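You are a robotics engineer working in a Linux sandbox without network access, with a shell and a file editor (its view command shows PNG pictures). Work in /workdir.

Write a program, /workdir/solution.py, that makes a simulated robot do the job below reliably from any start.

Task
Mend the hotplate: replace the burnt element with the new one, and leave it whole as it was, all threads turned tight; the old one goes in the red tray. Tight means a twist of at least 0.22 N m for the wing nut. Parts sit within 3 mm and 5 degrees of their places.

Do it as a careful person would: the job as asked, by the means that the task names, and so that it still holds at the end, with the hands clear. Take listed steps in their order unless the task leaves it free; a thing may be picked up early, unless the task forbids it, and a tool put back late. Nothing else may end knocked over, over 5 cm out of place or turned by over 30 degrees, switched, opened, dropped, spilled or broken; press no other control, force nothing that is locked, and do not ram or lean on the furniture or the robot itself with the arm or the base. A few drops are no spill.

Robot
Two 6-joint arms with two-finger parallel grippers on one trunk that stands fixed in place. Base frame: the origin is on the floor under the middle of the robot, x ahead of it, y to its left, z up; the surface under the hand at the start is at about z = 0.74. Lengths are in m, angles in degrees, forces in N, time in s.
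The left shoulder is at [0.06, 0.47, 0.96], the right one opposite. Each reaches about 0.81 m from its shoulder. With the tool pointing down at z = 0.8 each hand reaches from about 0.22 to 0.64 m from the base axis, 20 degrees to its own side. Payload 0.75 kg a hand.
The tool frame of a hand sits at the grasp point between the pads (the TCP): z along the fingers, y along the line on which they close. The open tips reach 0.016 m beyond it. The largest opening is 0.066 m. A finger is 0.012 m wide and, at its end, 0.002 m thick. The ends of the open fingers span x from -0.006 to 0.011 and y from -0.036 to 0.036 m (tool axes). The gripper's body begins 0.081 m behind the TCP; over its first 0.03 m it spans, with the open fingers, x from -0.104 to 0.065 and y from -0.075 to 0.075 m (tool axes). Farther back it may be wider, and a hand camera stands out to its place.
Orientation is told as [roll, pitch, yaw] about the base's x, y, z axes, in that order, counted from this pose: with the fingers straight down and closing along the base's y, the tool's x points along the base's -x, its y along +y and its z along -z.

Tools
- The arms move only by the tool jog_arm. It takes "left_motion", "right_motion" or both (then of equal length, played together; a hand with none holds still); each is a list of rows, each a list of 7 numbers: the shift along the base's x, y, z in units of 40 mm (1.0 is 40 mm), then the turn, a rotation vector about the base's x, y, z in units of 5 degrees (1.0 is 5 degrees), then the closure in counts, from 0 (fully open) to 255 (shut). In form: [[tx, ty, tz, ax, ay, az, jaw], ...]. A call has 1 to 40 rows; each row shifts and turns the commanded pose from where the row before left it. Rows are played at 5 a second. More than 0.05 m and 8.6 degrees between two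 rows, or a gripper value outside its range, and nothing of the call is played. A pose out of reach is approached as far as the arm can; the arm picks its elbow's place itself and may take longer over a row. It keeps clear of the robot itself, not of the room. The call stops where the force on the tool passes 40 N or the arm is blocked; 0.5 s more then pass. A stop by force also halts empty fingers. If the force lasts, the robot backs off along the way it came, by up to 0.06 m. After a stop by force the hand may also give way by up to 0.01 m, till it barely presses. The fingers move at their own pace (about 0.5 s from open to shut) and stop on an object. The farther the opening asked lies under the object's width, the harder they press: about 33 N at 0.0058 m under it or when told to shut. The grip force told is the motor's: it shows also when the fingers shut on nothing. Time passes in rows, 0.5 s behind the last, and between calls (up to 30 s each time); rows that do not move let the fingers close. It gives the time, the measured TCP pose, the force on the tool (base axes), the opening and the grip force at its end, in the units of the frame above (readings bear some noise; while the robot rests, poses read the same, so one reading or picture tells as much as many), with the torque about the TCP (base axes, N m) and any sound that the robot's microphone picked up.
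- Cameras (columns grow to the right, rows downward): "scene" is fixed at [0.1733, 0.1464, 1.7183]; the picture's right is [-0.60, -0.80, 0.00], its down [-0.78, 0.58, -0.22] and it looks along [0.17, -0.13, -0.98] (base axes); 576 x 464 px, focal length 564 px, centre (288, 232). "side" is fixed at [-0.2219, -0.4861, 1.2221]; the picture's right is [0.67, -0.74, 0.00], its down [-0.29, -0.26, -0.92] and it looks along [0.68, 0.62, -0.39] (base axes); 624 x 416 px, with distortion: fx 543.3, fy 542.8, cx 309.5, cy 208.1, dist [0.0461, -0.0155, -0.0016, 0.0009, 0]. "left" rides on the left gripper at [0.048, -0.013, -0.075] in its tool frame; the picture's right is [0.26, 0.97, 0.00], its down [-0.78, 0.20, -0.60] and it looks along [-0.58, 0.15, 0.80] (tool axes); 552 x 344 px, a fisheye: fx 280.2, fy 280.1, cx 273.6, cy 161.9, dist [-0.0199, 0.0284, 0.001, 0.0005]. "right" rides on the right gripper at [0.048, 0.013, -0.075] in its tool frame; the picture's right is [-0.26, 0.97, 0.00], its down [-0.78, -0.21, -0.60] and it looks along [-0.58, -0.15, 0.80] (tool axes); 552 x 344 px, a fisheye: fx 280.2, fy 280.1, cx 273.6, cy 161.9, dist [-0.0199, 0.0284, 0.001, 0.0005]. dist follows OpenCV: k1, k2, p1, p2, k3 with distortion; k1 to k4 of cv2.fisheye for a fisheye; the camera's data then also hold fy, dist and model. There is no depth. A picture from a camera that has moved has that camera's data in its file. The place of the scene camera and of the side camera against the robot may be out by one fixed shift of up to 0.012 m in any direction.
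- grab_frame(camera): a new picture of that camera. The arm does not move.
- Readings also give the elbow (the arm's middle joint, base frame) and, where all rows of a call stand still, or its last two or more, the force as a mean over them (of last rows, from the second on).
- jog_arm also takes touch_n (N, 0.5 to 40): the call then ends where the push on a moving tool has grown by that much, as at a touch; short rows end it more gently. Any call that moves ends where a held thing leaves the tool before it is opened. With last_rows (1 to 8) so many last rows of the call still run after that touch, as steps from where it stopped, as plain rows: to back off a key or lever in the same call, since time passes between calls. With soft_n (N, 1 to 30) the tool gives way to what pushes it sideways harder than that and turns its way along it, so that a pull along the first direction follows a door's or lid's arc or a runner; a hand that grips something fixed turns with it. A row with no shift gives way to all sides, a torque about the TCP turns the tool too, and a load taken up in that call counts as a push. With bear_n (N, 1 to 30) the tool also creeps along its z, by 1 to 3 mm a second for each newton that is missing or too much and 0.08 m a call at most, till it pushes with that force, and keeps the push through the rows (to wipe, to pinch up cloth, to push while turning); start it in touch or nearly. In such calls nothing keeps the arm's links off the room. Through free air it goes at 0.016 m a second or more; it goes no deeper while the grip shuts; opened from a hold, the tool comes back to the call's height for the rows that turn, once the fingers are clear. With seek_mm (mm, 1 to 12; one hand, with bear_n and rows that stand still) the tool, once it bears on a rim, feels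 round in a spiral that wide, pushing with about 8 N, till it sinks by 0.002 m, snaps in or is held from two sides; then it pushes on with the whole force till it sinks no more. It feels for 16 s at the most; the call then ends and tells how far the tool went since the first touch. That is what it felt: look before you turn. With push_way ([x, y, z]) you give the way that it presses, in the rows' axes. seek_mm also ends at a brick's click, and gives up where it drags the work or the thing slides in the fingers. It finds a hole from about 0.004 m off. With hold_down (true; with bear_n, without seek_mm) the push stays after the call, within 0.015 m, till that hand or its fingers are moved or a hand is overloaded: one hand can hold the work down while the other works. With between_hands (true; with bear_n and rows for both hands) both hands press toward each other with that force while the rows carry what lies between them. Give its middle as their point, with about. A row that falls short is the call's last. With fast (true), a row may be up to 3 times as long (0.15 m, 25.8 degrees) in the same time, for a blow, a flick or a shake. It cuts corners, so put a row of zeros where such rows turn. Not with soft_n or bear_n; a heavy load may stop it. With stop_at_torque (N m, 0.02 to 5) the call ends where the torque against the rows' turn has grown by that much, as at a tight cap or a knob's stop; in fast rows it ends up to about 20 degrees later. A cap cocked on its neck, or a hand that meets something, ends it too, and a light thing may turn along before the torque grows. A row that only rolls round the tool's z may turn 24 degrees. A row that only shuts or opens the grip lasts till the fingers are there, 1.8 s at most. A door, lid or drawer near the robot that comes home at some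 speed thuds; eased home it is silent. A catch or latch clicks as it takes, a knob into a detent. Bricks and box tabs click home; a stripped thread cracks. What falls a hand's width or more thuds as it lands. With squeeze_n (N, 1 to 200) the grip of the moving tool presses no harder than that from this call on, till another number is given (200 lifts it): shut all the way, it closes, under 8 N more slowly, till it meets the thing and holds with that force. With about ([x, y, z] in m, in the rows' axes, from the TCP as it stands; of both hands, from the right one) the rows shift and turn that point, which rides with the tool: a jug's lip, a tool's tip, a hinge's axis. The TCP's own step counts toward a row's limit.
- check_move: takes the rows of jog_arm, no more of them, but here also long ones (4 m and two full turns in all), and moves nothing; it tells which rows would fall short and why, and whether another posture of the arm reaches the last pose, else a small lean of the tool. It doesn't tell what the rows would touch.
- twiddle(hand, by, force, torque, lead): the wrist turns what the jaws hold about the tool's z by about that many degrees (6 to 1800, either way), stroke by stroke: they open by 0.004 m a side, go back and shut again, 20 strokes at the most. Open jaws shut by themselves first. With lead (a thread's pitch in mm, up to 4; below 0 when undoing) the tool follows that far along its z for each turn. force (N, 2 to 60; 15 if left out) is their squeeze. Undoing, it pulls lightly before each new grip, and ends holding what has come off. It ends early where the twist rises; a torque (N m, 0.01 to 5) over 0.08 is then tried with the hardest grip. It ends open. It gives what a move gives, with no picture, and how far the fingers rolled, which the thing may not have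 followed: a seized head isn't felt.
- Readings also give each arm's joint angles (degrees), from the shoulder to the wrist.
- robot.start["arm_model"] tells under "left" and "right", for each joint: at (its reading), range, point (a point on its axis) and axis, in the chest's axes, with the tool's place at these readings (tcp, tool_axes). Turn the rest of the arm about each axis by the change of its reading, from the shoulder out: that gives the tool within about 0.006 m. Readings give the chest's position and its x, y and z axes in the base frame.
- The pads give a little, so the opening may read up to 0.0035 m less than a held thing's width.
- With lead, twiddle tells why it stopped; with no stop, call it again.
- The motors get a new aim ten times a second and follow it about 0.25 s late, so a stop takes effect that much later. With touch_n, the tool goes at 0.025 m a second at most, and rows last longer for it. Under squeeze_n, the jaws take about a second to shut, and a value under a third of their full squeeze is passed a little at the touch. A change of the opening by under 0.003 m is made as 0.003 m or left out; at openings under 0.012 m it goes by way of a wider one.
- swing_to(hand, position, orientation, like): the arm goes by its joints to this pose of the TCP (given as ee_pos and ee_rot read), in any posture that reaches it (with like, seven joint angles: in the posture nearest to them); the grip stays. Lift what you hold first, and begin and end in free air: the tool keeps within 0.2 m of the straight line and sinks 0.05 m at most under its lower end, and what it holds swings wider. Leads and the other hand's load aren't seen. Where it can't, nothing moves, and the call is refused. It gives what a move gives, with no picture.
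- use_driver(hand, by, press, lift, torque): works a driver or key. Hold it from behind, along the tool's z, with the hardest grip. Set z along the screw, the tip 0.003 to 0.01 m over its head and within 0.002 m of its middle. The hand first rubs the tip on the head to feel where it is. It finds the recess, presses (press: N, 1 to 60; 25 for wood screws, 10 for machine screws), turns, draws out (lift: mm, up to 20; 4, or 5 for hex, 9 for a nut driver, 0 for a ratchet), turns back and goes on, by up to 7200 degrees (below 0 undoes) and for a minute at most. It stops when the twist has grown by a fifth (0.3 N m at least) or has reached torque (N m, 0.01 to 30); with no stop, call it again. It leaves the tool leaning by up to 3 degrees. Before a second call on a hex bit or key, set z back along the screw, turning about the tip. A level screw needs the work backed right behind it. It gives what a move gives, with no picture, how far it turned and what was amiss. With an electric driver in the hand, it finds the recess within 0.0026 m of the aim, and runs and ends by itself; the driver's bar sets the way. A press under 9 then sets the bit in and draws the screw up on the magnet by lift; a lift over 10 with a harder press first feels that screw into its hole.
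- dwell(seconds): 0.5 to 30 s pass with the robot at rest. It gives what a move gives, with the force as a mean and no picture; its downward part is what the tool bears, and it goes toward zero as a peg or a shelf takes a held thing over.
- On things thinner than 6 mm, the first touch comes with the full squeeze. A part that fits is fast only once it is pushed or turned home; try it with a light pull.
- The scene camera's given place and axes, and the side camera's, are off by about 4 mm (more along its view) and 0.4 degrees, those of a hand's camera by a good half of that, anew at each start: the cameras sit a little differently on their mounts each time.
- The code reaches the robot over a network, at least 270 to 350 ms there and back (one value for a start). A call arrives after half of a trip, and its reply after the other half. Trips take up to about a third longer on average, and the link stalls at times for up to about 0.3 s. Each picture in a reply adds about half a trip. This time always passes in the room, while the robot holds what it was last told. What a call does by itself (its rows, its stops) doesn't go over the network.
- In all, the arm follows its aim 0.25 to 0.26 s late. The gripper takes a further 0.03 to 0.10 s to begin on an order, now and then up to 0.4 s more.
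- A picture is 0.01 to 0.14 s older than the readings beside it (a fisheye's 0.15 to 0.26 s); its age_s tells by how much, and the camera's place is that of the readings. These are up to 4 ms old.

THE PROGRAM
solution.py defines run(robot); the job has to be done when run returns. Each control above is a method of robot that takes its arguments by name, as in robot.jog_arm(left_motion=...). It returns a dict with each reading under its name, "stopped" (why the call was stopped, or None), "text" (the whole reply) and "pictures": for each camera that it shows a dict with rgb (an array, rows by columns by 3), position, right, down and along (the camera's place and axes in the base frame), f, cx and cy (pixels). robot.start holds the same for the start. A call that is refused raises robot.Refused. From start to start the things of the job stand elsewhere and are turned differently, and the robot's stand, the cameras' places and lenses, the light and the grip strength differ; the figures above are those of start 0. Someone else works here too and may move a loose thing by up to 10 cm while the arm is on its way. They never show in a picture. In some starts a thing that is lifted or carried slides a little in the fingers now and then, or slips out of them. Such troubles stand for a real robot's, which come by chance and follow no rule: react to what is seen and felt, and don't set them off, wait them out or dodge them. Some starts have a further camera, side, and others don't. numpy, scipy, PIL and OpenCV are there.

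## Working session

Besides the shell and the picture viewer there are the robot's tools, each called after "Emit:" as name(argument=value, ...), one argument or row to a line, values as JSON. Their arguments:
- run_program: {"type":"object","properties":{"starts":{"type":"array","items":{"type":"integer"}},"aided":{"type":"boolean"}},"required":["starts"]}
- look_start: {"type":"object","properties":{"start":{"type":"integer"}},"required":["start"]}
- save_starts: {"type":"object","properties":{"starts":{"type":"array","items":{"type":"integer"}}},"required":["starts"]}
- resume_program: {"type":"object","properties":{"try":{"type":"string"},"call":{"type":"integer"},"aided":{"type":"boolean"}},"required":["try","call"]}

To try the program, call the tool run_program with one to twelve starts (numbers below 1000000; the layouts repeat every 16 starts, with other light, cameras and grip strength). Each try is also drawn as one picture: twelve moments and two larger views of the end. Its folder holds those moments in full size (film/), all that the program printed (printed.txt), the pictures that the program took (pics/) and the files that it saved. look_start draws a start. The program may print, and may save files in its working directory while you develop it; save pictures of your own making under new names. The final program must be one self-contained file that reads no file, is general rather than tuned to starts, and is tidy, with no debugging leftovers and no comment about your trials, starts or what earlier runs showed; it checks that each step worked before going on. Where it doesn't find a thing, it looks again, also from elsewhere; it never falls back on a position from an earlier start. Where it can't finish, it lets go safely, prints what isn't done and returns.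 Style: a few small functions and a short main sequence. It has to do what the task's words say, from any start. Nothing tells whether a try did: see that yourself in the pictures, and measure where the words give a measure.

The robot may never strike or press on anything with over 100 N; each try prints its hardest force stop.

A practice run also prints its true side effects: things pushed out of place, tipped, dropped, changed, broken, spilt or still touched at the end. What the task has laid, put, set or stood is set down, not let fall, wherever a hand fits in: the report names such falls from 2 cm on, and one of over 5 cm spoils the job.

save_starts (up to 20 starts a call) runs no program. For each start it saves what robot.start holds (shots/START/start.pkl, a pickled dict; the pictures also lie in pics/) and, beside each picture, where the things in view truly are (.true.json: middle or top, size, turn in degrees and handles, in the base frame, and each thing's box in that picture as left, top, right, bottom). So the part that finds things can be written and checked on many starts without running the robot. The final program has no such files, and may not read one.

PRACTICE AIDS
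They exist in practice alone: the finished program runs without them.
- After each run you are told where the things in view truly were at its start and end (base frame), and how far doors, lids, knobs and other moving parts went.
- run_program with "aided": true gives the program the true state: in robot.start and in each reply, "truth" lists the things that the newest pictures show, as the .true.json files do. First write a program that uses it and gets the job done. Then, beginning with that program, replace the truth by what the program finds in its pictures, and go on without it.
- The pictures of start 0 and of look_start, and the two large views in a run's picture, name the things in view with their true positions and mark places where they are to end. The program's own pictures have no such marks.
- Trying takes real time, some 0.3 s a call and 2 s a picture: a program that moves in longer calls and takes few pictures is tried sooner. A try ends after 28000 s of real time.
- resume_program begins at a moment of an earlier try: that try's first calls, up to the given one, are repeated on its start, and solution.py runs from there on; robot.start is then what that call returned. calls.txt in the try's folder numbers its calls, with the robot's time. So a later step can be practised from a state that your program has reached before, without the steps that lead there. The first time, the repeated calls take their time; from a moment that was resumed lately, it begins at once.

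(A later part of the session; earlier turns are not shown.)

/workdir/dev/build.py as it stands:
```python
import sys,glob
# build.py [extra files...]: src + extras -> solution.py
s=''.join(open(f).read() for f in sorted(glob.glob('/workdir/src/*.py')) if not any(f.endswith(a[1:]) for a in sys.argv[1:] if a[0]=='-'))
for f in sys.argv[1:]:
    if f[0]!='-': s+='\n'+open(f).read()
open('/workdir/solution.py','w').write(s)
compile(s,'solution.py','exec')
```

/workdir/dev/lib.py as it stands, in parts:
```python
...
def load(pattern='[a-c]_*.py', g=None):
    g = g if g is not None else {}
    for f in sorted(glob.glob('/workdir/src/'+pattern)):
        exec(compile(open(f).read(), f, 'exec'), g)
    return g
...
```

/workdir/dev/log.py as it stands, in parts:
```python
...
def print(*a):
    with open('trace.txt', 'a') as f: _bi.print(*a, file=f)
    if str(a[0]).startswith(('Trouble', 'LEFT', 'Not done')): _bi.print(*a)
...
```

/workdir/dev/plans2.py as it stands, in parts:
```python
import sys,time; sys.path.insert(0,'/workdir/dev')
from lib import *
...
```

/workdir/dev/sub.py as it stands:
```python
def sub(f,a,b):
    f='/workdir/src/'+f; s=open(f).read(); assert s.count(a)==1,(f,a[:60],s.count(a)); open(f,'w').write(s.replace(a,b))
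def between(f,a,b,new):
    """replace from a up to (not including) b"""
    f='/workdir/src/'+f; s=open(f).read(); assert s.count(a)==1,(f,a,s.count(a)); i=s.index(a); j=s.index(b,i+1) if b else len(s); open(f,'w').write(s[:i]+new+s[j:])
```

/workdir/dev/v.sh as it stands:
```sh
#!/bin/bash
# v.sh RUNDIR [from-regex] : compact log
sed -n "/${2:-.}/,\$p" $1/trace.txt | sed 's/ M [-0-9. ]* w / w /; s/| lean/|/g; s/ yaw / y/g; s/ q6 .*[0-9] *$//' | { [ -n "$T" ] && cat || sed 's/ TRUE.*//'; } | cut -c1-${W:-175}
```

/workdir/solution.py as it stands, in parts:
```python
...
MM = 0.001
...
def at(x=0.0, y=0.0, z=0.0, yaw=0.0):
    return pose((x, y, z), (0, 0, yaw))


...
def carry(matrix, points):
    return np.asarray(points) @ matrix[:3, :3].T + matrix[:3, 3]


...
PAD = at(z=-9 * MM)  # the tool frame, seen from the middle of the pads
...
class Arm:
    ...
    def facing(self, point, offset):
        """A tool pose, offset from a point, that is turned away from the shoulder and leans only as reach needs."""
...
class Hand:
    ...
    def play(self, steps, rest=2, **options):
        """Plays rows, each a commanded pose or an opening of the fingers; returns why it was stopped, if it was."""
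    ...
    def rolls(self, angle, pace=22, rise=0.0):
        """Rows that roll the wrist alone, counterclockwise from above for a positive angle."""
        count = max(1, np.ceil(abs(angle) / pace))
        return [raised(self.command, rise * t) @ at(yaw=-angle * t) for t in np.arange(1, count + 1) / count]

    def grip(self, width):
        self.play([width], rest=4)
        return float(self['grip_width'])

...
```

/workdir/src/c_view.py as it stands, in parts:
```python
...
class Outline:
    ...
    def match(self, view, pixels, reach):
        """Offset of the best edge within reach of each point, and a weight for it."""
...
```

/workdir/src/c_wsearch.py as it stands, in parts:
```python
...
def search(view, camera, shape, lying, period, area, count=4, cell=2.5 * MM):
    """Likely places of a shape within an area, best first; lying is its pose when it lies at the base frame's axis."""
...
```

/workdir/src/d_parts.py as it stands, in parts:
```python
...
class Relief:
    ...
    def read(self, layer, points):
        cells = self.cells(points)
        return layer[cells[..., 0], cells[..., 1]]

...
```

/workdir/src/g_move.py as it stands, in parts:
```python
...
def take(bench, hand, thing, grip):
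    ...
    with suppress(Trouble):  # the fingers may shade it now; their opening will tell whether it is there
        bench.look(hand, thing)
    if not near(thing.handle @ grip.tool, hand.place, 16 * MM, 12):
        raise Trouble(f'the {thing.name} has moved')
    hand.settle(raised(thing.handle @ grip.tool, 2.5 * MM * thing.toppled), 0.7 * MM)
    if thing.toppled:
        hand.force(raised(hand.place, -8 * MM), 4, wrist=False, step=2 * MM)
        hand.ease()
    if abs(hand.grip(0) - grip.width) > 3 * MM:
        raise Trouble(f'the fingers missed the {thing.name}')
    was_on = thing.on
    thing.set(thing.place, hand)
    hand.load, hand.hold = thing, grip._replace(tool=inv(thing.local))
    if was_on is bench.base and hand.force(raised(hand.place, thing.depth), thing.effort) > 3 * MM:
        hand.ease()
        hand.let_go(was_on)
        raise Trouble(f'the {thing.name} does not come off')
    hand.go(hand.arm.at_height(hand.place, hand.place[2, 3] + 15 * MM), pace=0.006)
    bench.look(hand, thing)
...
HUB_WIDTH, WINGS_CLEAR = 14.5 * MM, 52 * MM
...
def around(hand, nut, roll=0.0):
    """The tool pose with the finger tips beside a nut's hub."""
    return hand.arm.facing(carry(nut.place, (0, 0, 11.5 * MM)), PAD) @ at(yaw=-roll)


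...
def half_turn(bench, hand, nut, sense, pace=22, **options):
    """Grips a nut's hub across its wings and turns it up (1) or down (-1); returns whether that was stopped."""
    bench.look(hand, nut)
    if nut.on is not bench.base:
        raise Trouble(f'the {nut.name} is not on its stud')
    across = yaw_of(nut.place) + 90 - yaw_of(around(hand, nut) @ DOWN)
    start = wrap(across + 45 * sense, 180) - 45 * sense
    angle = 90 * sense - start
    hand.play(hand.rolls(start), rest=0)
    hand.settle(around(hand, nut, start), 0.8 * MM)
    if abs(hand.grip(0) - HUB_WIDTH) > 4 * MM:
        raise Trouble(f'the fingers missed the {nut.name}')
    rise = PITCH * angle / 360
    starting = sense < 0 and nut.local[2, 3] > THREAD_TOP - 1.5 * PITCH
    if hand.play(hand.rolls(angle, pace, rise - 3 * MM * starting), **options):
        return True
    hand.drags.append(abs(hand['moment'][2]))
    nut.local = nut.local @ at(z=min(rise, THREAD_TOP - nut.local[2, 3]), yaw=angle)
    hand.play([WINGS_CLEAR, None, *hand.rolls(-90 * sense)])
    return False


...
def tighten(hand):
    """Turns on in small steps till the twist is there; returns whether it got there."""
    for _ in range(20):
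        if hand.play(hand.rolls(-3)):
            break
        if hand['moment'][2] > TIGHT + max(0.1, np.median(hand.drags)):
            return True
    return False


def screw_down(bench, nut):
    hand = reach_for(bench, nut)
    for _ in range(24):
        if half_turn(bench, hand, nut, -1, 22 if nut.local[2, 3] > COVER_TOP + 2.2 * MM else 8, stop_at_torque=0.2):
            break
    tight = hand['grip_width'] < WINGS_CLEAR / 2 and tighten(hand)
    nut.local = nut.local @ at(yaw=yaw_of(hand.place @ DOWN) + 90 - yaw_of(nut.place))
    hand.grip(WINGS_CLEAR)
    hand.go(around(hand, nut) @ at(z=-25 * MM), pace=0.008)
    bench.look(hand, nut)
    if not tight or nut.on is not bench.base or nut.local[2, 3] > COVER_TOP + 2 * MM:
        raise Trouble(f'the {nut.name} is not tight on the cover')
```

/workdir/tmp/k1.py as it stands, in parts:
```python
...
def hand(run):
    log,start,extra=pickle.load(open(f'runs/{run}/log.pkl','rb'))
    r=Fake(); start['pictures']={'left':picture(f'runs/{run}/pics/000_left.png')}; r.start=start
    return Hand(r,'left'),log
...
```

```bash
cd /workdir && for s in 38 44; do W=200 T=1 dev/v.sh runs/022_start$s | grep -B7 -A9 "^Trouble" | cut -c1-200; echo; done
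```

```text
     #441 loc left hotplate 0.87/270/n1 d -0.7 -0.2 0.6 -0.1 -0.1 0.0
     #441 find hotplate True 0.78/318/n1 d 0.1 -0.0 0.0 0.0 0.0 -0.1 at (435.7 122.7 752.0 | 0.0 0.0 y-0.1) on None TRUE [([0.42, 0.13, 0.783], -90.0, 0)]
[837.6 #443] left go miss 0.3 -0.9 0.5 -0.3 0.5 -0.2 (-57.0 297.2 146.3 | -0.5 -0.3 y-6.6) F 8.9 -1.2 -0.7 w 66.0
     #444 find cover True 0.88/299/n1 d -1.0 -0.2 -1.1 0.1 0.3 -0.2 at (-10.1 291.3 -40.2 | 0.7 -0.1 y-0.5) on None TRUE [([0.431, 0.422, 0.769], -91.0, 0)]
  plan cover left w27 cost 0.1 from (-9.3 291.2 28.8 | 0.7 -0.1 y-0.5) to (-0.0 -0.0 69.0 | -0.0 -0.0 y0.0) last True 0.1s
[842.6 #446] left go miss -0.3 -0.3 0.4 -0.3 0.2 -0.4 (-8.6 291.5 68.4 | 0.4 -0.4 y-0.1) F -7.9 1.1 2.1 w 45.0
     #447 find cover False 0.52/69/n16 d  at  on None TRUE [([0.369, 0.411, 0.769], -89.0, 0)]
Trouble: the left camera does not see the cover.
[848.4 #449] left go miss -0.7 0.8 1.0 -0.3 0.4 -0.1 (-7.1 290.6 97.6 | -0.2 -0.6 y0.0) F 1.4 -0.2 -6.1 w 52.0
[851.4 #450] left go miss -0.6 0.0 -0.7 -0.2 0.2 0.2 (-165.7 328.1 190.7 | -0.2 -0.2 y-0.1) F 8.6 -1.5 -1.1 w 52.0
     #451 find hotplate True 0.91/595/n1 d -0.4 0.4 0.0 0.0 0.0 -0.2 at (435.3 123.1 752.0 | 0.0 0.0 y-0.3) on None TRUE [([0.42, 0.13, 0.783], -90.0, 0)]
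     #451 find tray True 0.83/661/n1 d -0.0 0.2 0.0 0.0 0.0 0.0 at (-17.7 -364.4 0.0 | 0.0 0.0 y0.4) on None TRUE [([0.42, -0.237, 0.767], -90.0, 0)]
     #451 find board True 0.92/298/n1 d -0.6 -0.1 0.0 0.0 0.0 0.1 at (1.2 0.5 0.0 | 0.0 0.0 y0.3) on None TRUE [([0.4, 0.13, 0.754], -90.0, 0)]
     #451 find burnt element True 0.90/835/n1 d 0.7 -1.5 -3.8 0.7 0.5 -0.1 at (11.7 -364.8 -25.4 | 5.8 -0.5 y0.4) on None TRUE [([0.421, -0.236, 0.768], -90.0, 5)]
     #451 find cover True 1.00/305/n1 d -61.1 -11.1 -0.8 -1.5 0.3 1.0 at (-71.6 279.5 -41.0 | 0.9 1.4 y0.7) on None TRUE [([0.369, 0.411, 0.769], -89.0, 0)]
     #451 find left wing nut True 0.95/140/n1 d 0.6 1.1 0.8 0.5 2.3 1.4 at (-8.0 151.9 0.4 | 3.0 -0.3 y1.7) on None TRUE [([0.433, 0.282, 0.763], -90.0, 0), ([0.371, 0.283, 0.763], -89.0, 0)]
     #451 find right wing nut True 0.96/142/n1 d 0.2 0.3 0.9 0.5 3.4 0.8 at (-69.6 152.7 0.4 | 4.3 -0.1 y1.9) on None TRUE [([0.433, 0.282, 0.763], -90.0, 0), ([0.371, 0.283, 0.763], -89.0, 0)]

     #437 loc left hotplate 0.88/298/n1 d 0.3 -0.4 -0.2 -0.0 -0.0 0.1
     #437 find hotplate True 0.77/329/n1 d 0.0 0.0 0.0 0.0 0.0 -0.0 at (481.7 185.3 752.0 | 0.0 0.0 y0.0) on None TRUE [([0.47, 0.18, 0.783], -90.0, 0)]
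[817.2 #439] left go miss -0.7 -0.1 1.0 -0.3 -0.0 -0.3 (-57.4 289.3 147.2 | 0.0 -0.3 y0.2) F 11.7 -0.9 -1.0 w 66.0
     #440 find cover True 0.95/324/n1 d -0.2 0.4 -0.8 0.1 0.2 0.2 at (-10.4 290.3 -38.6 | 0.2 -0.3 y0.7) on None TRUE [([0.481, 0.47, 0.769], -90.0, 0)]
  plan cover left w27 cost 0.1 from (-10.1 290.0 30.4 | 0.2 -0.3 y0.7) to (-0.0 -0.0 69.0 | -0.0 0.0 y-0.0) last True 0.1s
[822.3 #442] left go miss 2.8 -1.6 1.6 -0.0 -0.1 -0.3 (-12.7 291.3 68.8 | 0.3 -0.3 y0.9) F -11.3 0.9 2.0 w 45.0
     #443 find cover False 0.32/157/n12 d  at  on None TRUE [([0.528, 0.43, 0.769], -90.0, 0)]
Trouble: the left camera does not see the cover.
[828.5 #445] left go miss 2.3 -0.0 2.8 0.0 -0.7 -0.1 (-13.5 291.3 96.7 | 0.8 -0.3 y1.0) F -2.1 -0.7 -6.3 w 52.1
[831.6 #446] left go miss -0.2 -0.3 -0.0 -0.1 -0.2 -0.6 (-211.5 266.3 190.0 | 0.2 -0.1 y0.6) F 9.3 0.2 0.1 w 52.1
     #447 find hotplate True 0.90/581/n1 d 0.4 0.1 0.0 0.0 0.0 -0.1 at (482.1 185.4 752.0 | 0.0 0.0 y-0.1) on None TRUE [([0.47, 0.18, 0.783], -90.0, 0)]
     #447 find tray True 0.83/420/n1 d 0.1 -0.1 0.0 0.0 0.0 -0.0 at (-20.2 -365.0 0.0 | 0.0 0.0 y0.3) on None TRUE [([0.47, -0.187, 0.767], -90.0, 0)]
     #447 find board True 0.93/310/n1 d 0.5 -0.1 0.0 0.0 0.0 0.0 at (0.8 0.3 0.0 | 0.0 0.0 y0.3) on None TRUE [([0.45, 0.18, 0.754], -90.0, 0)]
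     #447 find burnt element True 0.92/833/n1 d 2.6 -1.7 -2.4 0.9 0.2 -0.2 at (11.6 -364.0 -24.1 | 5.4 -0.8 y0.6) on None TRUE [([0.471, -0.185, 0.768], -90.0, 5)]
     #447 find cover True 1.00/351/n1 d 48.5 -38.3 -0.2 -0.2 0.1 -0.5 at (37.1 252.1 -38.8 | 0.3 -0.1 y0.3) on None TRUE [([0.528, 0.43, 0.769], -90.0, 0)]
     #447 find left wing nut True 0.91/138/n1 d 1.5 1.6 0.8 2.1 2.7 1.0 at (-6.5 152.1 0.8 | 3.7 -1.8 y1.4) on None TRUE [([0.484, 0.33, 0.763], -90.0, 0), ([0.422, 0.33, 0.763], -90.0, 0)]
     #447 find right wing nut True 0.98/140/n1 d 1.6 1.0 1.5 -0.4 1.6 1.2 at (-68.5 151.0 0.6 | 2.7 0.7 y1.5) on None TRUE [([0.484, 0.33, 0.763], -90.0, 0), ([0.422, 0.33, 0.763], -90.0, 0)]
```

```bash
cd /workdir && W=230 T=1 dev/v.sh runs/022_start41 | grep -B9 -A1 "^Trouble" | cut -c1-230; grep -h "tightened" runs/022_start*/trace.txt | cut -c1-170
```

```text
     #222 loc left hotplate 0.79/199/n1 d -0.1 -0.3 0.3 -0.0 -0.0 -0.1
     #222 find right wing nut True 0.82/130/n1 d 0.0 0.0 -0.0 0.0 0.0 -1.1 at (-0.0 -68.0 48.4 | 0.0 0.0 y128.0) on hotplate TRUE [([0.432, 0.27, 0.763], -89.0, 0), ([0.439, 0.013, 0.812], 38.0, 0)]
[441.2 #225] settled 2 miss -0.3 0.4 -0.6 -0.0 -0.0 0.1 (0.0 -68.0 69.5 | -1.9 2.3 y-142.1) F -2.5 3.3 -5.6 w 51.8
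[443.5 #226] gripped (-0.4 -67.5 70.7 | -1.8 2.1 y-142.1) F -5.3 7.2 -5.1 w 14.4
[446.5 #227] stroke (-5.7 -71.7 71.8 | -1.5 1.9 y38.4) F -8.6 5.7 -6.0 w 13.4
     #229 loc left hotplate 0.79/194/n1 d -0.1 0.0 -0.5 0.1 -0.1 0.0
     #229 find right wing nut True 0.83/132/n1 d 0.0 0.0 -0.0 0.0 0.0 -13.9 at (-0.0 -68.0 49.0 | 0.0 0.0 y-64.9) on hotplate TRUE [([0.432, 0.27, 0.763], -89.0, 0), ([0.439, 0.013, 0.812], -155.0, 0)]
[453.8 #231] settled 1 miss -0.5 0.2 -0.9 -0.0 0.2 -0.4 (0.2 -67.8 70.5 | -2.1 2.3 y-154.5) F 10.0 -12.4 0.2 w 51.6
[455.9 #232] gripped (6.1 -64.4 71.3 | -2.7 2.1 y-153.6) F 13.1 -12.1 -0.2 w 2.9
Trouble: the fingers missed the right wing nut.
[460.7 #234] left go miss -0.1 0.1 0.6 -0.3 -0.2 -0.0 (0.3 -64.4 96.0 | -1.6 1.4 y-153.8) F 9.3 -10.8 -3.4 w 51.6
--
[481.1 #243] left go miss 0.8 -2.1 -2.9 -0.5 0.3 -0.0 (-2.0 -64.4 107.4 | -1.6 1.0 y-50.4) F -14.1 17.4 -0.8 w 51.6
[482.6 #244] left go miss 0.7 -2.0 -2.5 -0.4 0.4 -0.0 (-1.7 -64.9 107.0 | -1.6 1.1 y-50.4) F -8.3 8.7 0.8 w 51.6
     #245 loc left hotplate 0.85/245/n1 d 0.3 0.9 -0.2 0.0 0.1 -0.1
     #245 find right wing nut True 0.94/133/n1 d 0.0 0.0 -0.0 0.0 0.0 -0.0 at (0.0 -68.0 49.0 | 0.0 0.0 y-62.1) on hotplate TRUE [([0.432, 0.27, 0.763], -89.0, 0), ([0.439, 0.013, 0.812], -152.0, 0)]
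[485.5 #246] left go miss -0.1 -0.7 -1.2 -0.1 0.2 -0.1 (-0.3 -67.0 70.7 | -2.1 2.2 y-50.3) F -1.0 1.6 2.8 w 51.6
     #247 loc left hotplate 0.81/196/n1 d -0.0 0.1 0.2 -0.0 -0.0 -0.0
     #247 find right wing nut True 0.83/133/n1 d 0.0 0.0 0.0 0.0 0.0 0.1 at (0.0 -68.0 49.0 | 0.0 0.0 y-62.0) on hotplate TRUE [([0.432, 0.27, 0.763], -89.0, 0), ([0.439, 0.013, 0.812], -152.0, 0)]
[491.2 #250] settled 2 miss -0.5 0.5 -1.6 0.4 0.0 -0.4 (0.2 -68.1 71.1 | -2.0 2.7 y-151.6) F 3.1 -4.2 -1.4 w 51.6
[493.3 #251] gripped (6.3 -63.9 71.5 | -2.7 2.3 y-151.1) F 4.5 -1.5 -0.5 w 3.1
Trouble: the fingers missed the right wing nut.
[498.0 #253] left go miss 0.4 0.2 -1.0 -0.1 -0.0 -0.0 (0.6 -68.4 101.5 | -2.3 2.7 y-151.5) F 5.7 -7.0 -3.3 w 51.6
[1200.3 #642] tightened True in 7 (-0.5 67.9 62.4 | lean 0.4 1.4 yaw 19.0) F -2.4 -0.9 -0.2 M 0.30 -0.20 0.59 w 14.3 q6 43.9 
[1478.6 #787] tightened True in 7 (-1.9 -68.2 64.5 | lean 1.4 -0.6 yaw 27.8) F -1.9 1.7 0.0 M 0.03 -0.11 0.62 w 14.4 q6 71.7 
[1138.6 #611] tightened True in 7 (-0.9 68.1 63.4 | lean 1.2 0.7 yaw 19.3) F 1.6 -1.8 -0.2 M 0.28 0.26 0.67 w 14.5 q6 53.5 
[1449.5 #771] tightened True in 6 (-0.8 -68.2 62.6 | lean 0.7 0.3 yaw 13.5) F -10.4 10.3 -0.1 M -0.18 -0.27 0.59 w 14.3 q6 60.5 
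[1128.7 #596] tightened True in 6 (-1.6 68.0 62.3 | lean 0.9 0.6 yaw 19.2) F -4.1 3.4 -0.9 M 0.01 -0.28 0.57 w 14.4 q6 66.3 
[1404.3 #732] tightened True in 6 (0.1 -67.4 64.7 | lean -0.3 0.4 yaw 21.7) F -3.1 -5.7 -0.4 M 0.20 -0.02 0.57 w 15.2 q6 30.1 
[1171.7 #617] tightened True in 6 (-0.2 68.2 62.6 | lean 0.7 0.5 yaw 22.2) F 1.4 -2.3 0.8 M 0.47 0.21 0.56 w 14.3 q6 67.1 
[1484.1 #780] tightened True in 7 (0.6 -68.5 66.1 | lean 0.5 0.2 yaw -156.2) F -11.1 12.0 -0.2 M -0.23 -0.38 0.60 w 14.1 q6 -101.2 
[1382.2 #757] tightened True in 8 (-0.7 68.5 64.0 | lean 0.9 0.8 yaw 17.9) F -4.4 3.3 -3.7 M 0.17 -0.15 0.68 w 14.3 q6 45.6 
[1665.7 #906] tightened True in 9 (-1.9 -67.5 63.9 | lean 0.5 1.1 yaw -149.2) F -3.7 3.1 0.0 M 0.02 -0.12 0.61 w 14.9 q6 -108.0 
[1248.3 #670] tightened True in 6 (-1.9 67.0 62.7 | lean 1.1 0.7 yaw 39.6) F -1.8 1.2 -2.1 M -0.06 -0.17 0.64 w 14.2 q6 72.9 
[1528.5 #816] tightened True in 7 (-2.9 -70.5 63.8 | lean 0.6 0.8 yaw -145.3) F -9.1 7.9 -0.1 M -0.22 -0.21 0.56 w 14.8 q6 -98.4 
[1093.4 #599] tightened True in 6 (-0.7 68.9 62.8 | lean 0.8 0.5 yaw -142.6) F -2.7 0.6 0.1 M -0.01 -0.30 0.60 w 14.3 q6 -108.9 
[1367.9 #745] tightened True in 8 (-3.0 -69.1 66.0 | lean 1.3 0.4 yaw -160.6) F -0.4 -0.8 1.2 M -0.19 0.13 0.57 w 15.0 q6 -114.9 
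[1140.8 #620] tightened True in 6 (-0.2 67.0 63.5 | lean 0.5 0.7 yaw 20.0) F 4.2 -1.0 1.0 M 0.03 0.44 0.60 w 14.3 q6 44.3 
[1423.1 #766] tightened True in 7 (-0.6 -68.2 63.9 | lean 0.3 0.5 yaw 23.7) F 7.9 -7.7 3.0 M 0.39 0.16 0.57 w 14.4 q6 62.2 
[1298.5 #688] tightened True in 10 (1.3 67.8 65.2 | lean 0.0 0.6 yaw 14.4) F 2.8 -3.8 -2.8 M 0.05 0.34 0.61 w 14.9 q6 53.2 
[1579.7 #833] tightened True in 8 (-0.9 -67.9 62.9 | lean -0.9 2.2 yaw -152.2) F -0.5 -0.5 -1.7 M 0.10 0.12 0.56 w 14.4 q6 -102.1 
[1316.5 #685] tightened True in 8 (-0.9 67.7 63.7 | lean 0.6 0.6 yaw 10.8) F 0.3 -0.7 -0.2 M 0.35 0.06 0.56 w 14.5 q6 51.4 
[1614.9 #829] tightened True in 6 (-0.8 -66.4 63.6 | lean -3.2 4.9 yaw -0.6) F -9.5 10.6 -5.5 M 0.04 0.13 0.56 w 14.2 q6 51.1 
[1215.5 #660] tightened True in 8 (0.4 68.1 63.6 | lean 0.1 1.1 yaw 16.3) F 2.7 -1.5 -2.3 M 0.02 0.19 0.64 w 14.9 q6 41.6 
[1502.2 #809] tightened True in 7 (-0.3 -68.4 64.0 | lean -0.5 1.1 yaw -141.8) F -7.4 5.5 0.4 M -0.33 -0.25 0.58 w 14.3 q6 -102.3 
[1187.0 #655] tightened True in 7 (-2.2 66.8 64.8 | lean 0.3 0.8 yaw 36.3) F 1.7 -1.4 0.1 M 0.12 0.22 0.64 w 14.6 q6 60.2 
[1465.1 #804] tightened True in 7 (-1.7 -68.6 64.1 | lean 0.7 0.4 yaw 27.9) F -3.1 2.8 -1.1 M -0.28 -0.05 0.63 w 14.6 q6 67.5 
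```

```bash
cd /workdir && cat > dev/hubs.py <<'EOF'
import re,glob,sys,numpy as np
rows=[]
for d in sorted(x for p in sys.argv[1:] for x in glob.glob(f'runs/{p}_start*')):
    L=open(d+'/trace.txt').read().splitlines(); P=[]
    for l in L:
        m=re.match(r'\[[\d.]+ #(\d+)\] (settled|gripped|stroke).*?\(([-\d.]+) ([-\d.]+) ([-\d.]+) \| lean ([-\d.]+) ([-\d.]+) yaw ([-\d.]+)\) F (\S+) (\S+) (\S+) M (\S+) (\S+) (\S+) w ([\d.]+)',l)
        if m: P.append((m[2],int(m[1]),*map(float,m.groups()[2:])))
        m=re.search(r'find (left|right) wing nut True.* at \((\S+) (\S+) (\S+)',l)
        if m: P.append(('nut',0,float(m[4])))
    z=0
    for i,p in enumerate(P):
        if p[0]=='nut': z=p[2]
        if p[0]=='gripped' and p[-1]<20 and abs(abs(p[3])-68)<9 and P[i-1][0]=='settled':
            s=P[i-1]; a=np.radians(s[7]); ex=-np.array([np.cos(a),np.sin(a)]); c=np.array([0,68*np.sign(s[3])])
            nxt=P[i+1] if i+1<len(P) and P[i+1][0]=='stroke' else None
            e2=-np.array([np.cos(np.radians(nxt[7])),np.sin(np.radians(nxt[7]))]) if nxt else ex
            rows.append((d[5:],p[1],(c-s[2:4])@ex,s[4]-z,(c-p[2:4])@ex,p[-1],(c-nxt[2:4])@e2 if nxt else np.nan,nxt[-1] if nxt else np.nan,nxt[4]-z if nxt else np.nan))
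A=np.array([r[2:] for r in rows]); print(len(A))
for k,n in enumerate(['hub x settled','tcp height','hub x gripped','w gripped','hub x after','w after','height after']): print(n,np.nanpercentile(A[:,k],[0,1,5,50,95,99,100]).round(1))
for r in [r for r in rows if r[5]<14 or r[7]<13.8][:30]: print(r[0],r[1],np.round(r[2:],1))
EOF
python3 dev/hubs.py 018 021 022
```

```text
1879
hub x settled [-1.8 -0.8 -0.6  0.   0.6  0.9  1.3]
tcp height [18.2 18.8 19.2 20.6 21.9 22.3 23.7]
hub x gripped [-7.5 -1.1 -0.7  0.   0.7  1.   1.6]
w gripped [ 2.9 14.6 14.7 14.8 15.  15.  15.3]
hub x after [-10.7  -3.   -2.3  -0.1   2.4   3.4   4.7]
w after [ 3.  13.8 13.9 14.8 15.  15.  15.3]
height after [16.8 18.1 18.9 20.6 22.5 24.1 28.5]
018_start10 702 [ 0.1 21.9  0.3 14.7 -0.1  7.1 28.1]
018_start12 106 [ -1.8  19.7  -2.2  14.3 -10.7   3.   21.5]
018_start8 808 [ 0.2 21.1 -0.  14.8  1.3  7.3 26.3]
021_start15 649 [ 0.5 19.9  0.  14.8  1.1 13.7 22.5]
021_start15 678 [ 0.2 21.1  0.4 14.8 -0.7 13.7 21.4]
021_start15 822 [-0.1 21.1 -0.1 14.8  0.6 13.7 23. ]
021_start15 877 [-0.5 21.9 -0.  14.8 -0.3 13.7 23.7]
021_start27 662 [ 0.5 20.9  0.6 14.7  2.   7.2 25.7]
021_start27 781 [-1.  20.  -1.1 14.6 -5.6 13.7 20.2]
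021_start29 65 [-0.5 21.2 -0.8 14.6 -0.6 13.7 21.5]
022_start41 199 [ 0.3 21.6  0.7 14.9 -1.1  7.2 28.5]
022_start41 226 [ 0.  21.1  0.  14.4 -6.8 13.4 23.4]
022_start41 232 [-0.3 21.5 -7.1  2.9  nan  nan  nan]
022_start41 251 [-0.1 22.1 -7.5  3.1  nan  nan  nan]
022_start42 816 [-0.7 20.9 -0.6 14.9  0.5 13.7 23. ]
```

```bash
cd /workdir && cat > dev/sounds.py <<'EOF'
import pickle,glob,sys,re
for d in sorted(x for p in sys.argv[1:] for x in glob.glob(f'runs/{p}_start*')):
    try: log,st,_=pickle.load(open(d+'/log.pkl','rb'))
    except Exception as e: print(d,e); continue
    out=[]
    for i,(n,a,r) in enumerate(log):
        ls=[l for l in r.get('text','').splitlines() if re.search(r'sound|heard|microph|thud|click|crack',l,re.I)]
        if ls: out.append(f'#{i+1} '+' '.join(ls)[:70])
    print(d[5:],out)
EOF
python3 dev/sounds.py 021 022; W=210 T=1 dev/v.sh runs/022_start18 | grep -B8 -A12 "^Trouble" | cut -c1-210
```

```text
021_start15 []
021_start17 []
021_start18 []
021_start22 []
021_start23 []
021_start27 []
021_start28 []
021_start29 []
021_start30 []
021_start31 []
021_start35 []
021_start36 []
022_start18 []
022_start22 []
022_start27 []
022_start29 []
022_start37 []
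022_start38 []
022_start39 []
022_start40 []
022_start41 []
022_start42 []
022_start44 []
022_start46 []
[652.3 #347] left go miss 0.2 -0.5 -1.0 -0.0 0.1 0.2 (-103.5 -232.8 43.2 | 0.1 0.2 y16.1) F 1.3 -2.0 4.1 w 55.0
     #348 loc left tray 0.00/44/n2 d 0.0 0.0 0.0 -0.0 0.0 -0.0
     #348 find new element True 0.86/756/n1 d -0.4 0.2 0.1 0.1 0.1 -0.1 at (-5.6 -204.3 -15.2 | 0.3 0.1 y16.3) on None TRUE [([0.356, 0.017, 0.774], -74.0, 0)]
[656.0 #350] settled 2 miss -0.6 0.4 -0.4 -0.4 0.1 0.1 (-103.1 -233.4 35.8 | 0.2 -0.3 y16.1) F -7.0 12.9 1.6 w 55.0
[658.0 #351] gripped (-103.0 -233.6 35.8 | 0.2 -0.2 y16.1) F -3.1 6.2 2.4 w 37.4
[660.7 #352] left go miss 0.7 -0.5 5.4 -0.6 -0.3 0.1 (-103.7 -233.1 45.4 | 0.5 -0.8 y16.0) F -0.8 0.6 -7.8 w 37.4
     #353 loc left tray 0.00/46/n2 d 0.0 0.0 0.0 0.0 0.0 0.0
     #353 held new element slide 0.6 0.89/612/n1 off -0.1 -0.6 -0.1 0.2 -0.0 0.1 at (-6.0 -203.9 -5.0 | 0.5 -0.3 y16.1) TRUE [([0.355, 0.017, 0.784], -74.0, 1)]
Trouble: the new element slipped out of the fingers.
[669.2 #356] left go miss -1.8 3.9 -6.9 0.9 0.6 0.0 (-102.0 -177.6 145.6 | -0.2 0.1 y11.6) F 0.2 1.1 -5.2 w 51.9
[674.6 #358] left go miss -0.1 1.0 1.1 -0.0 0.0 -0.1 (-127.0 215.4 188.9 | -0.0 -0.0 y0.2) F 7.5 -1.7 -0.1 w 51.9
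     #359 find hotplate True 0.90/604/n1 d 0.5 -0.3 0.0 0.0 0.0 -0.1 at (397.1 234.3 752.0 | 0.0 0.0 y-0.2) on None TRUE [([0.371, 0.23, 0.783], -90.0, 0)]
     #359 find tray True 0.94/530/n1 d 0.4 -0.2 0.0 0.0 0.0 -0.0 at (-21.2 -363.9 0.0 | 0.0 0.0 y0.1) on None TRUE [([0.37, -0.137, 0.767], -90.0, 0)]
     #359 find board True 0.78/302/n1 d 0.2 -0.1 0.0 0.0 0.0 0.0 at (2.3 0.4 0.0 | 0.0 0.0 y-0.1) on None TRUE [([0.35, 0.23, 0.754], -90.0, 0)]
     #359 find burnt element True 0.62/659/n10 d 6.6 1.0 6.5 2.3 -3.6 -0.0 at (-139.8 310.2 -21.6 | -6.2 1.8 y119.5) on None TRUE [([0.262, 0.513, 0.764], 30.0, 5)]
     #359 find new element True 0.93/783/n1 d -9.4 -49.9 -74.7 -6.3 -2.5 2.6 at (-13.6 -202.4 -16.9 | -2.2 6.0 y14.4) on None TRUE [([0.343, 0.023, 0.773], -76.0, 7)]
     #359 find cover True 0.75/336/n1 d 2.5 -0.1 0.0 -0.5 0.4 -0.5 at (-2.7 291.6 -38.5 | 0.4 0.3 y14.5) on None TRUE [([0.387, 0.519, 0.769], -75.0, 0)]
     #359 find left wing nut True 0.92/141/n1 d 3.3 1.6 0.6 0.9 2.5 1.1 at (-3.5 152.0 1.1 | 3.0 -0.7 y1.5) on None TRUE [([0.386, 0.38, 0.763], -90.0, 0), ([0.327, 0.38, 0.763], -90.0, 0)]
     #359 find right wing nut True 0.91/145/n1 d 3.3 1.7 1.0 0.3 1.3 1.0 at (-62.9 152.7 0.7 | 1.7 -0.4 y0.7) on None TRUE [([0.386, 0.38, 0.763], -90.0, 0), ([0.327, 0.38, 0.763], -90.0, 0)]
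  plan new element left w37 cost 0.9 from (-114.8 -222.7 31.7 | -2.2 6.0 y14.4) to (-102.5 -0.0 50.0 | -0.0 -0.0 y0.0) last True 0.1s
[687.0 #361] left go miss -0.4 -2.0 0.4 -0.1 -0.2 -0.1 (-77.5 -275.5 189.5 | -2.5 5.2 y-62.8) F -9.1 19.3 -3.3 w 65.8
```

```bash
cd /workdir && cat > /tmp/e6.py <<'EOF'
import sys; sys.path.insert(0,'/workdir/dev')
from sub import *
sub('g_move.py',"""    \"\"\"The tool pose with the finger tips beside a nut's hub.\"\"\"
    return hand.arm.facing(carry(nut.place, (0, 0, 11.5 * MM)), PAD) @ at(yaw=-roll)
""","""    \"\"\"The tool pose with the finger tips beside a nut's hub; the tips lie a little off the tool's axis.\"\"\"
    return hand.arm.facing(carry(nut.place, (0, 0, 10.8 * MM)), PAD) @ at(yaw=-roll) @ at(-MM)


def on_hub(hand):
    return abs(hand['grip_width'] - HUB_WIDTH) < 3 * MM
""")
sub('g_move.py',"""    if abs(hand.grip(0) - HUB_WIDTH) > 4 * MM:
""","""    hand.grip(0)
    if not on_hub(hand):
""")
sub('g_move.py',"""        if hand.play(hand.rolls(-3)):
            break
""","""        if hand.play(hand.rolls(-3)) or not on_hub(hand):
            break
""")
sub('g_move.py',"tight = hand['grip_width'] < WINGS_CLEAR / 2 and tighten(hand)","tight = on_hub(hand) and tighten(hand)")
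EOF
python3 /tmp/e6.py; python3 - <<'EOF'
import pickle
log,st,_=pickle.load(open('/workdir/runs/022_start18/log.pkl','rb'))
print(log[354][2]['text'][:900]); print([k for k in log[354][2]])
EOF
python3 dev/build.py dev/log.py dev/trace.py && python3 -c "import ast;ast.parse(open('solution.py').read())"
```

```text
t: 666.5
left_ee_pos: [0.2861, 0.0535, 0.8627]
left_ee_rot: [0.3, -0.4, 11.4]
left_contact_force: [-0.9, 1.1, -1.1]
left_mean force: [-0.14, 0.55, -0.39]
left_moment: [-0.21, -0.06, 0.03]
left_grip_width: 0.0519
left_gripper_force: 0.0
left_joint angles: [61.7, 30.2, 0.0, 84.8, -0.5, 65.2, 73.3]
left_elbow: [0.1561, 0.2921, 1.1891]
right_ee_pos: [0.269, -0.4515, 0.9428]
right_ee_rot: [0.0, -0.6, 0.2]
right_contact_force: [0.2, -0.2, 0.4]
right_mean force: [0.0, -0.13, -0.1]
right_moment: [0.0, 0.03, -0.03]
right_grip_width: 0.066
right_gripper_force: 0.1
right_joint angles: [5.1, -24.3, 0.0, 136.9, 0.0, 66.8, 4.9]
right_elbow: [-0.009, -0.4758, 1.2579]
left joints allow a turn about the tool's z of: [240.0, -100.0]
chest position: [0.0001, 0.0002, 0.96]
chest axes: [[1.0, 0.0, 0.0], [0.0, 1.0, 0.0], [0.0, 0.0, 1.0]]
['stopped', 'text', 't', 'left_ee_pos', 'left_ee_rot', 'left_contact_force', 'left_mean force', 'left_moment', 'left_grip_width', 'left_gripper_force', 'left_joint angles', 'left_elbow', 'right_ee_pos', 'right_ee_rot', 'right_contact_force', 'right_mean force', 'right_moment', 'right_grip_width', 'right_gripper_force', 'right_joint angles', 'right_elbow', "left joints allow a turn about the tool's z of", 'chest position', 'chest axes', 'truth']
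```

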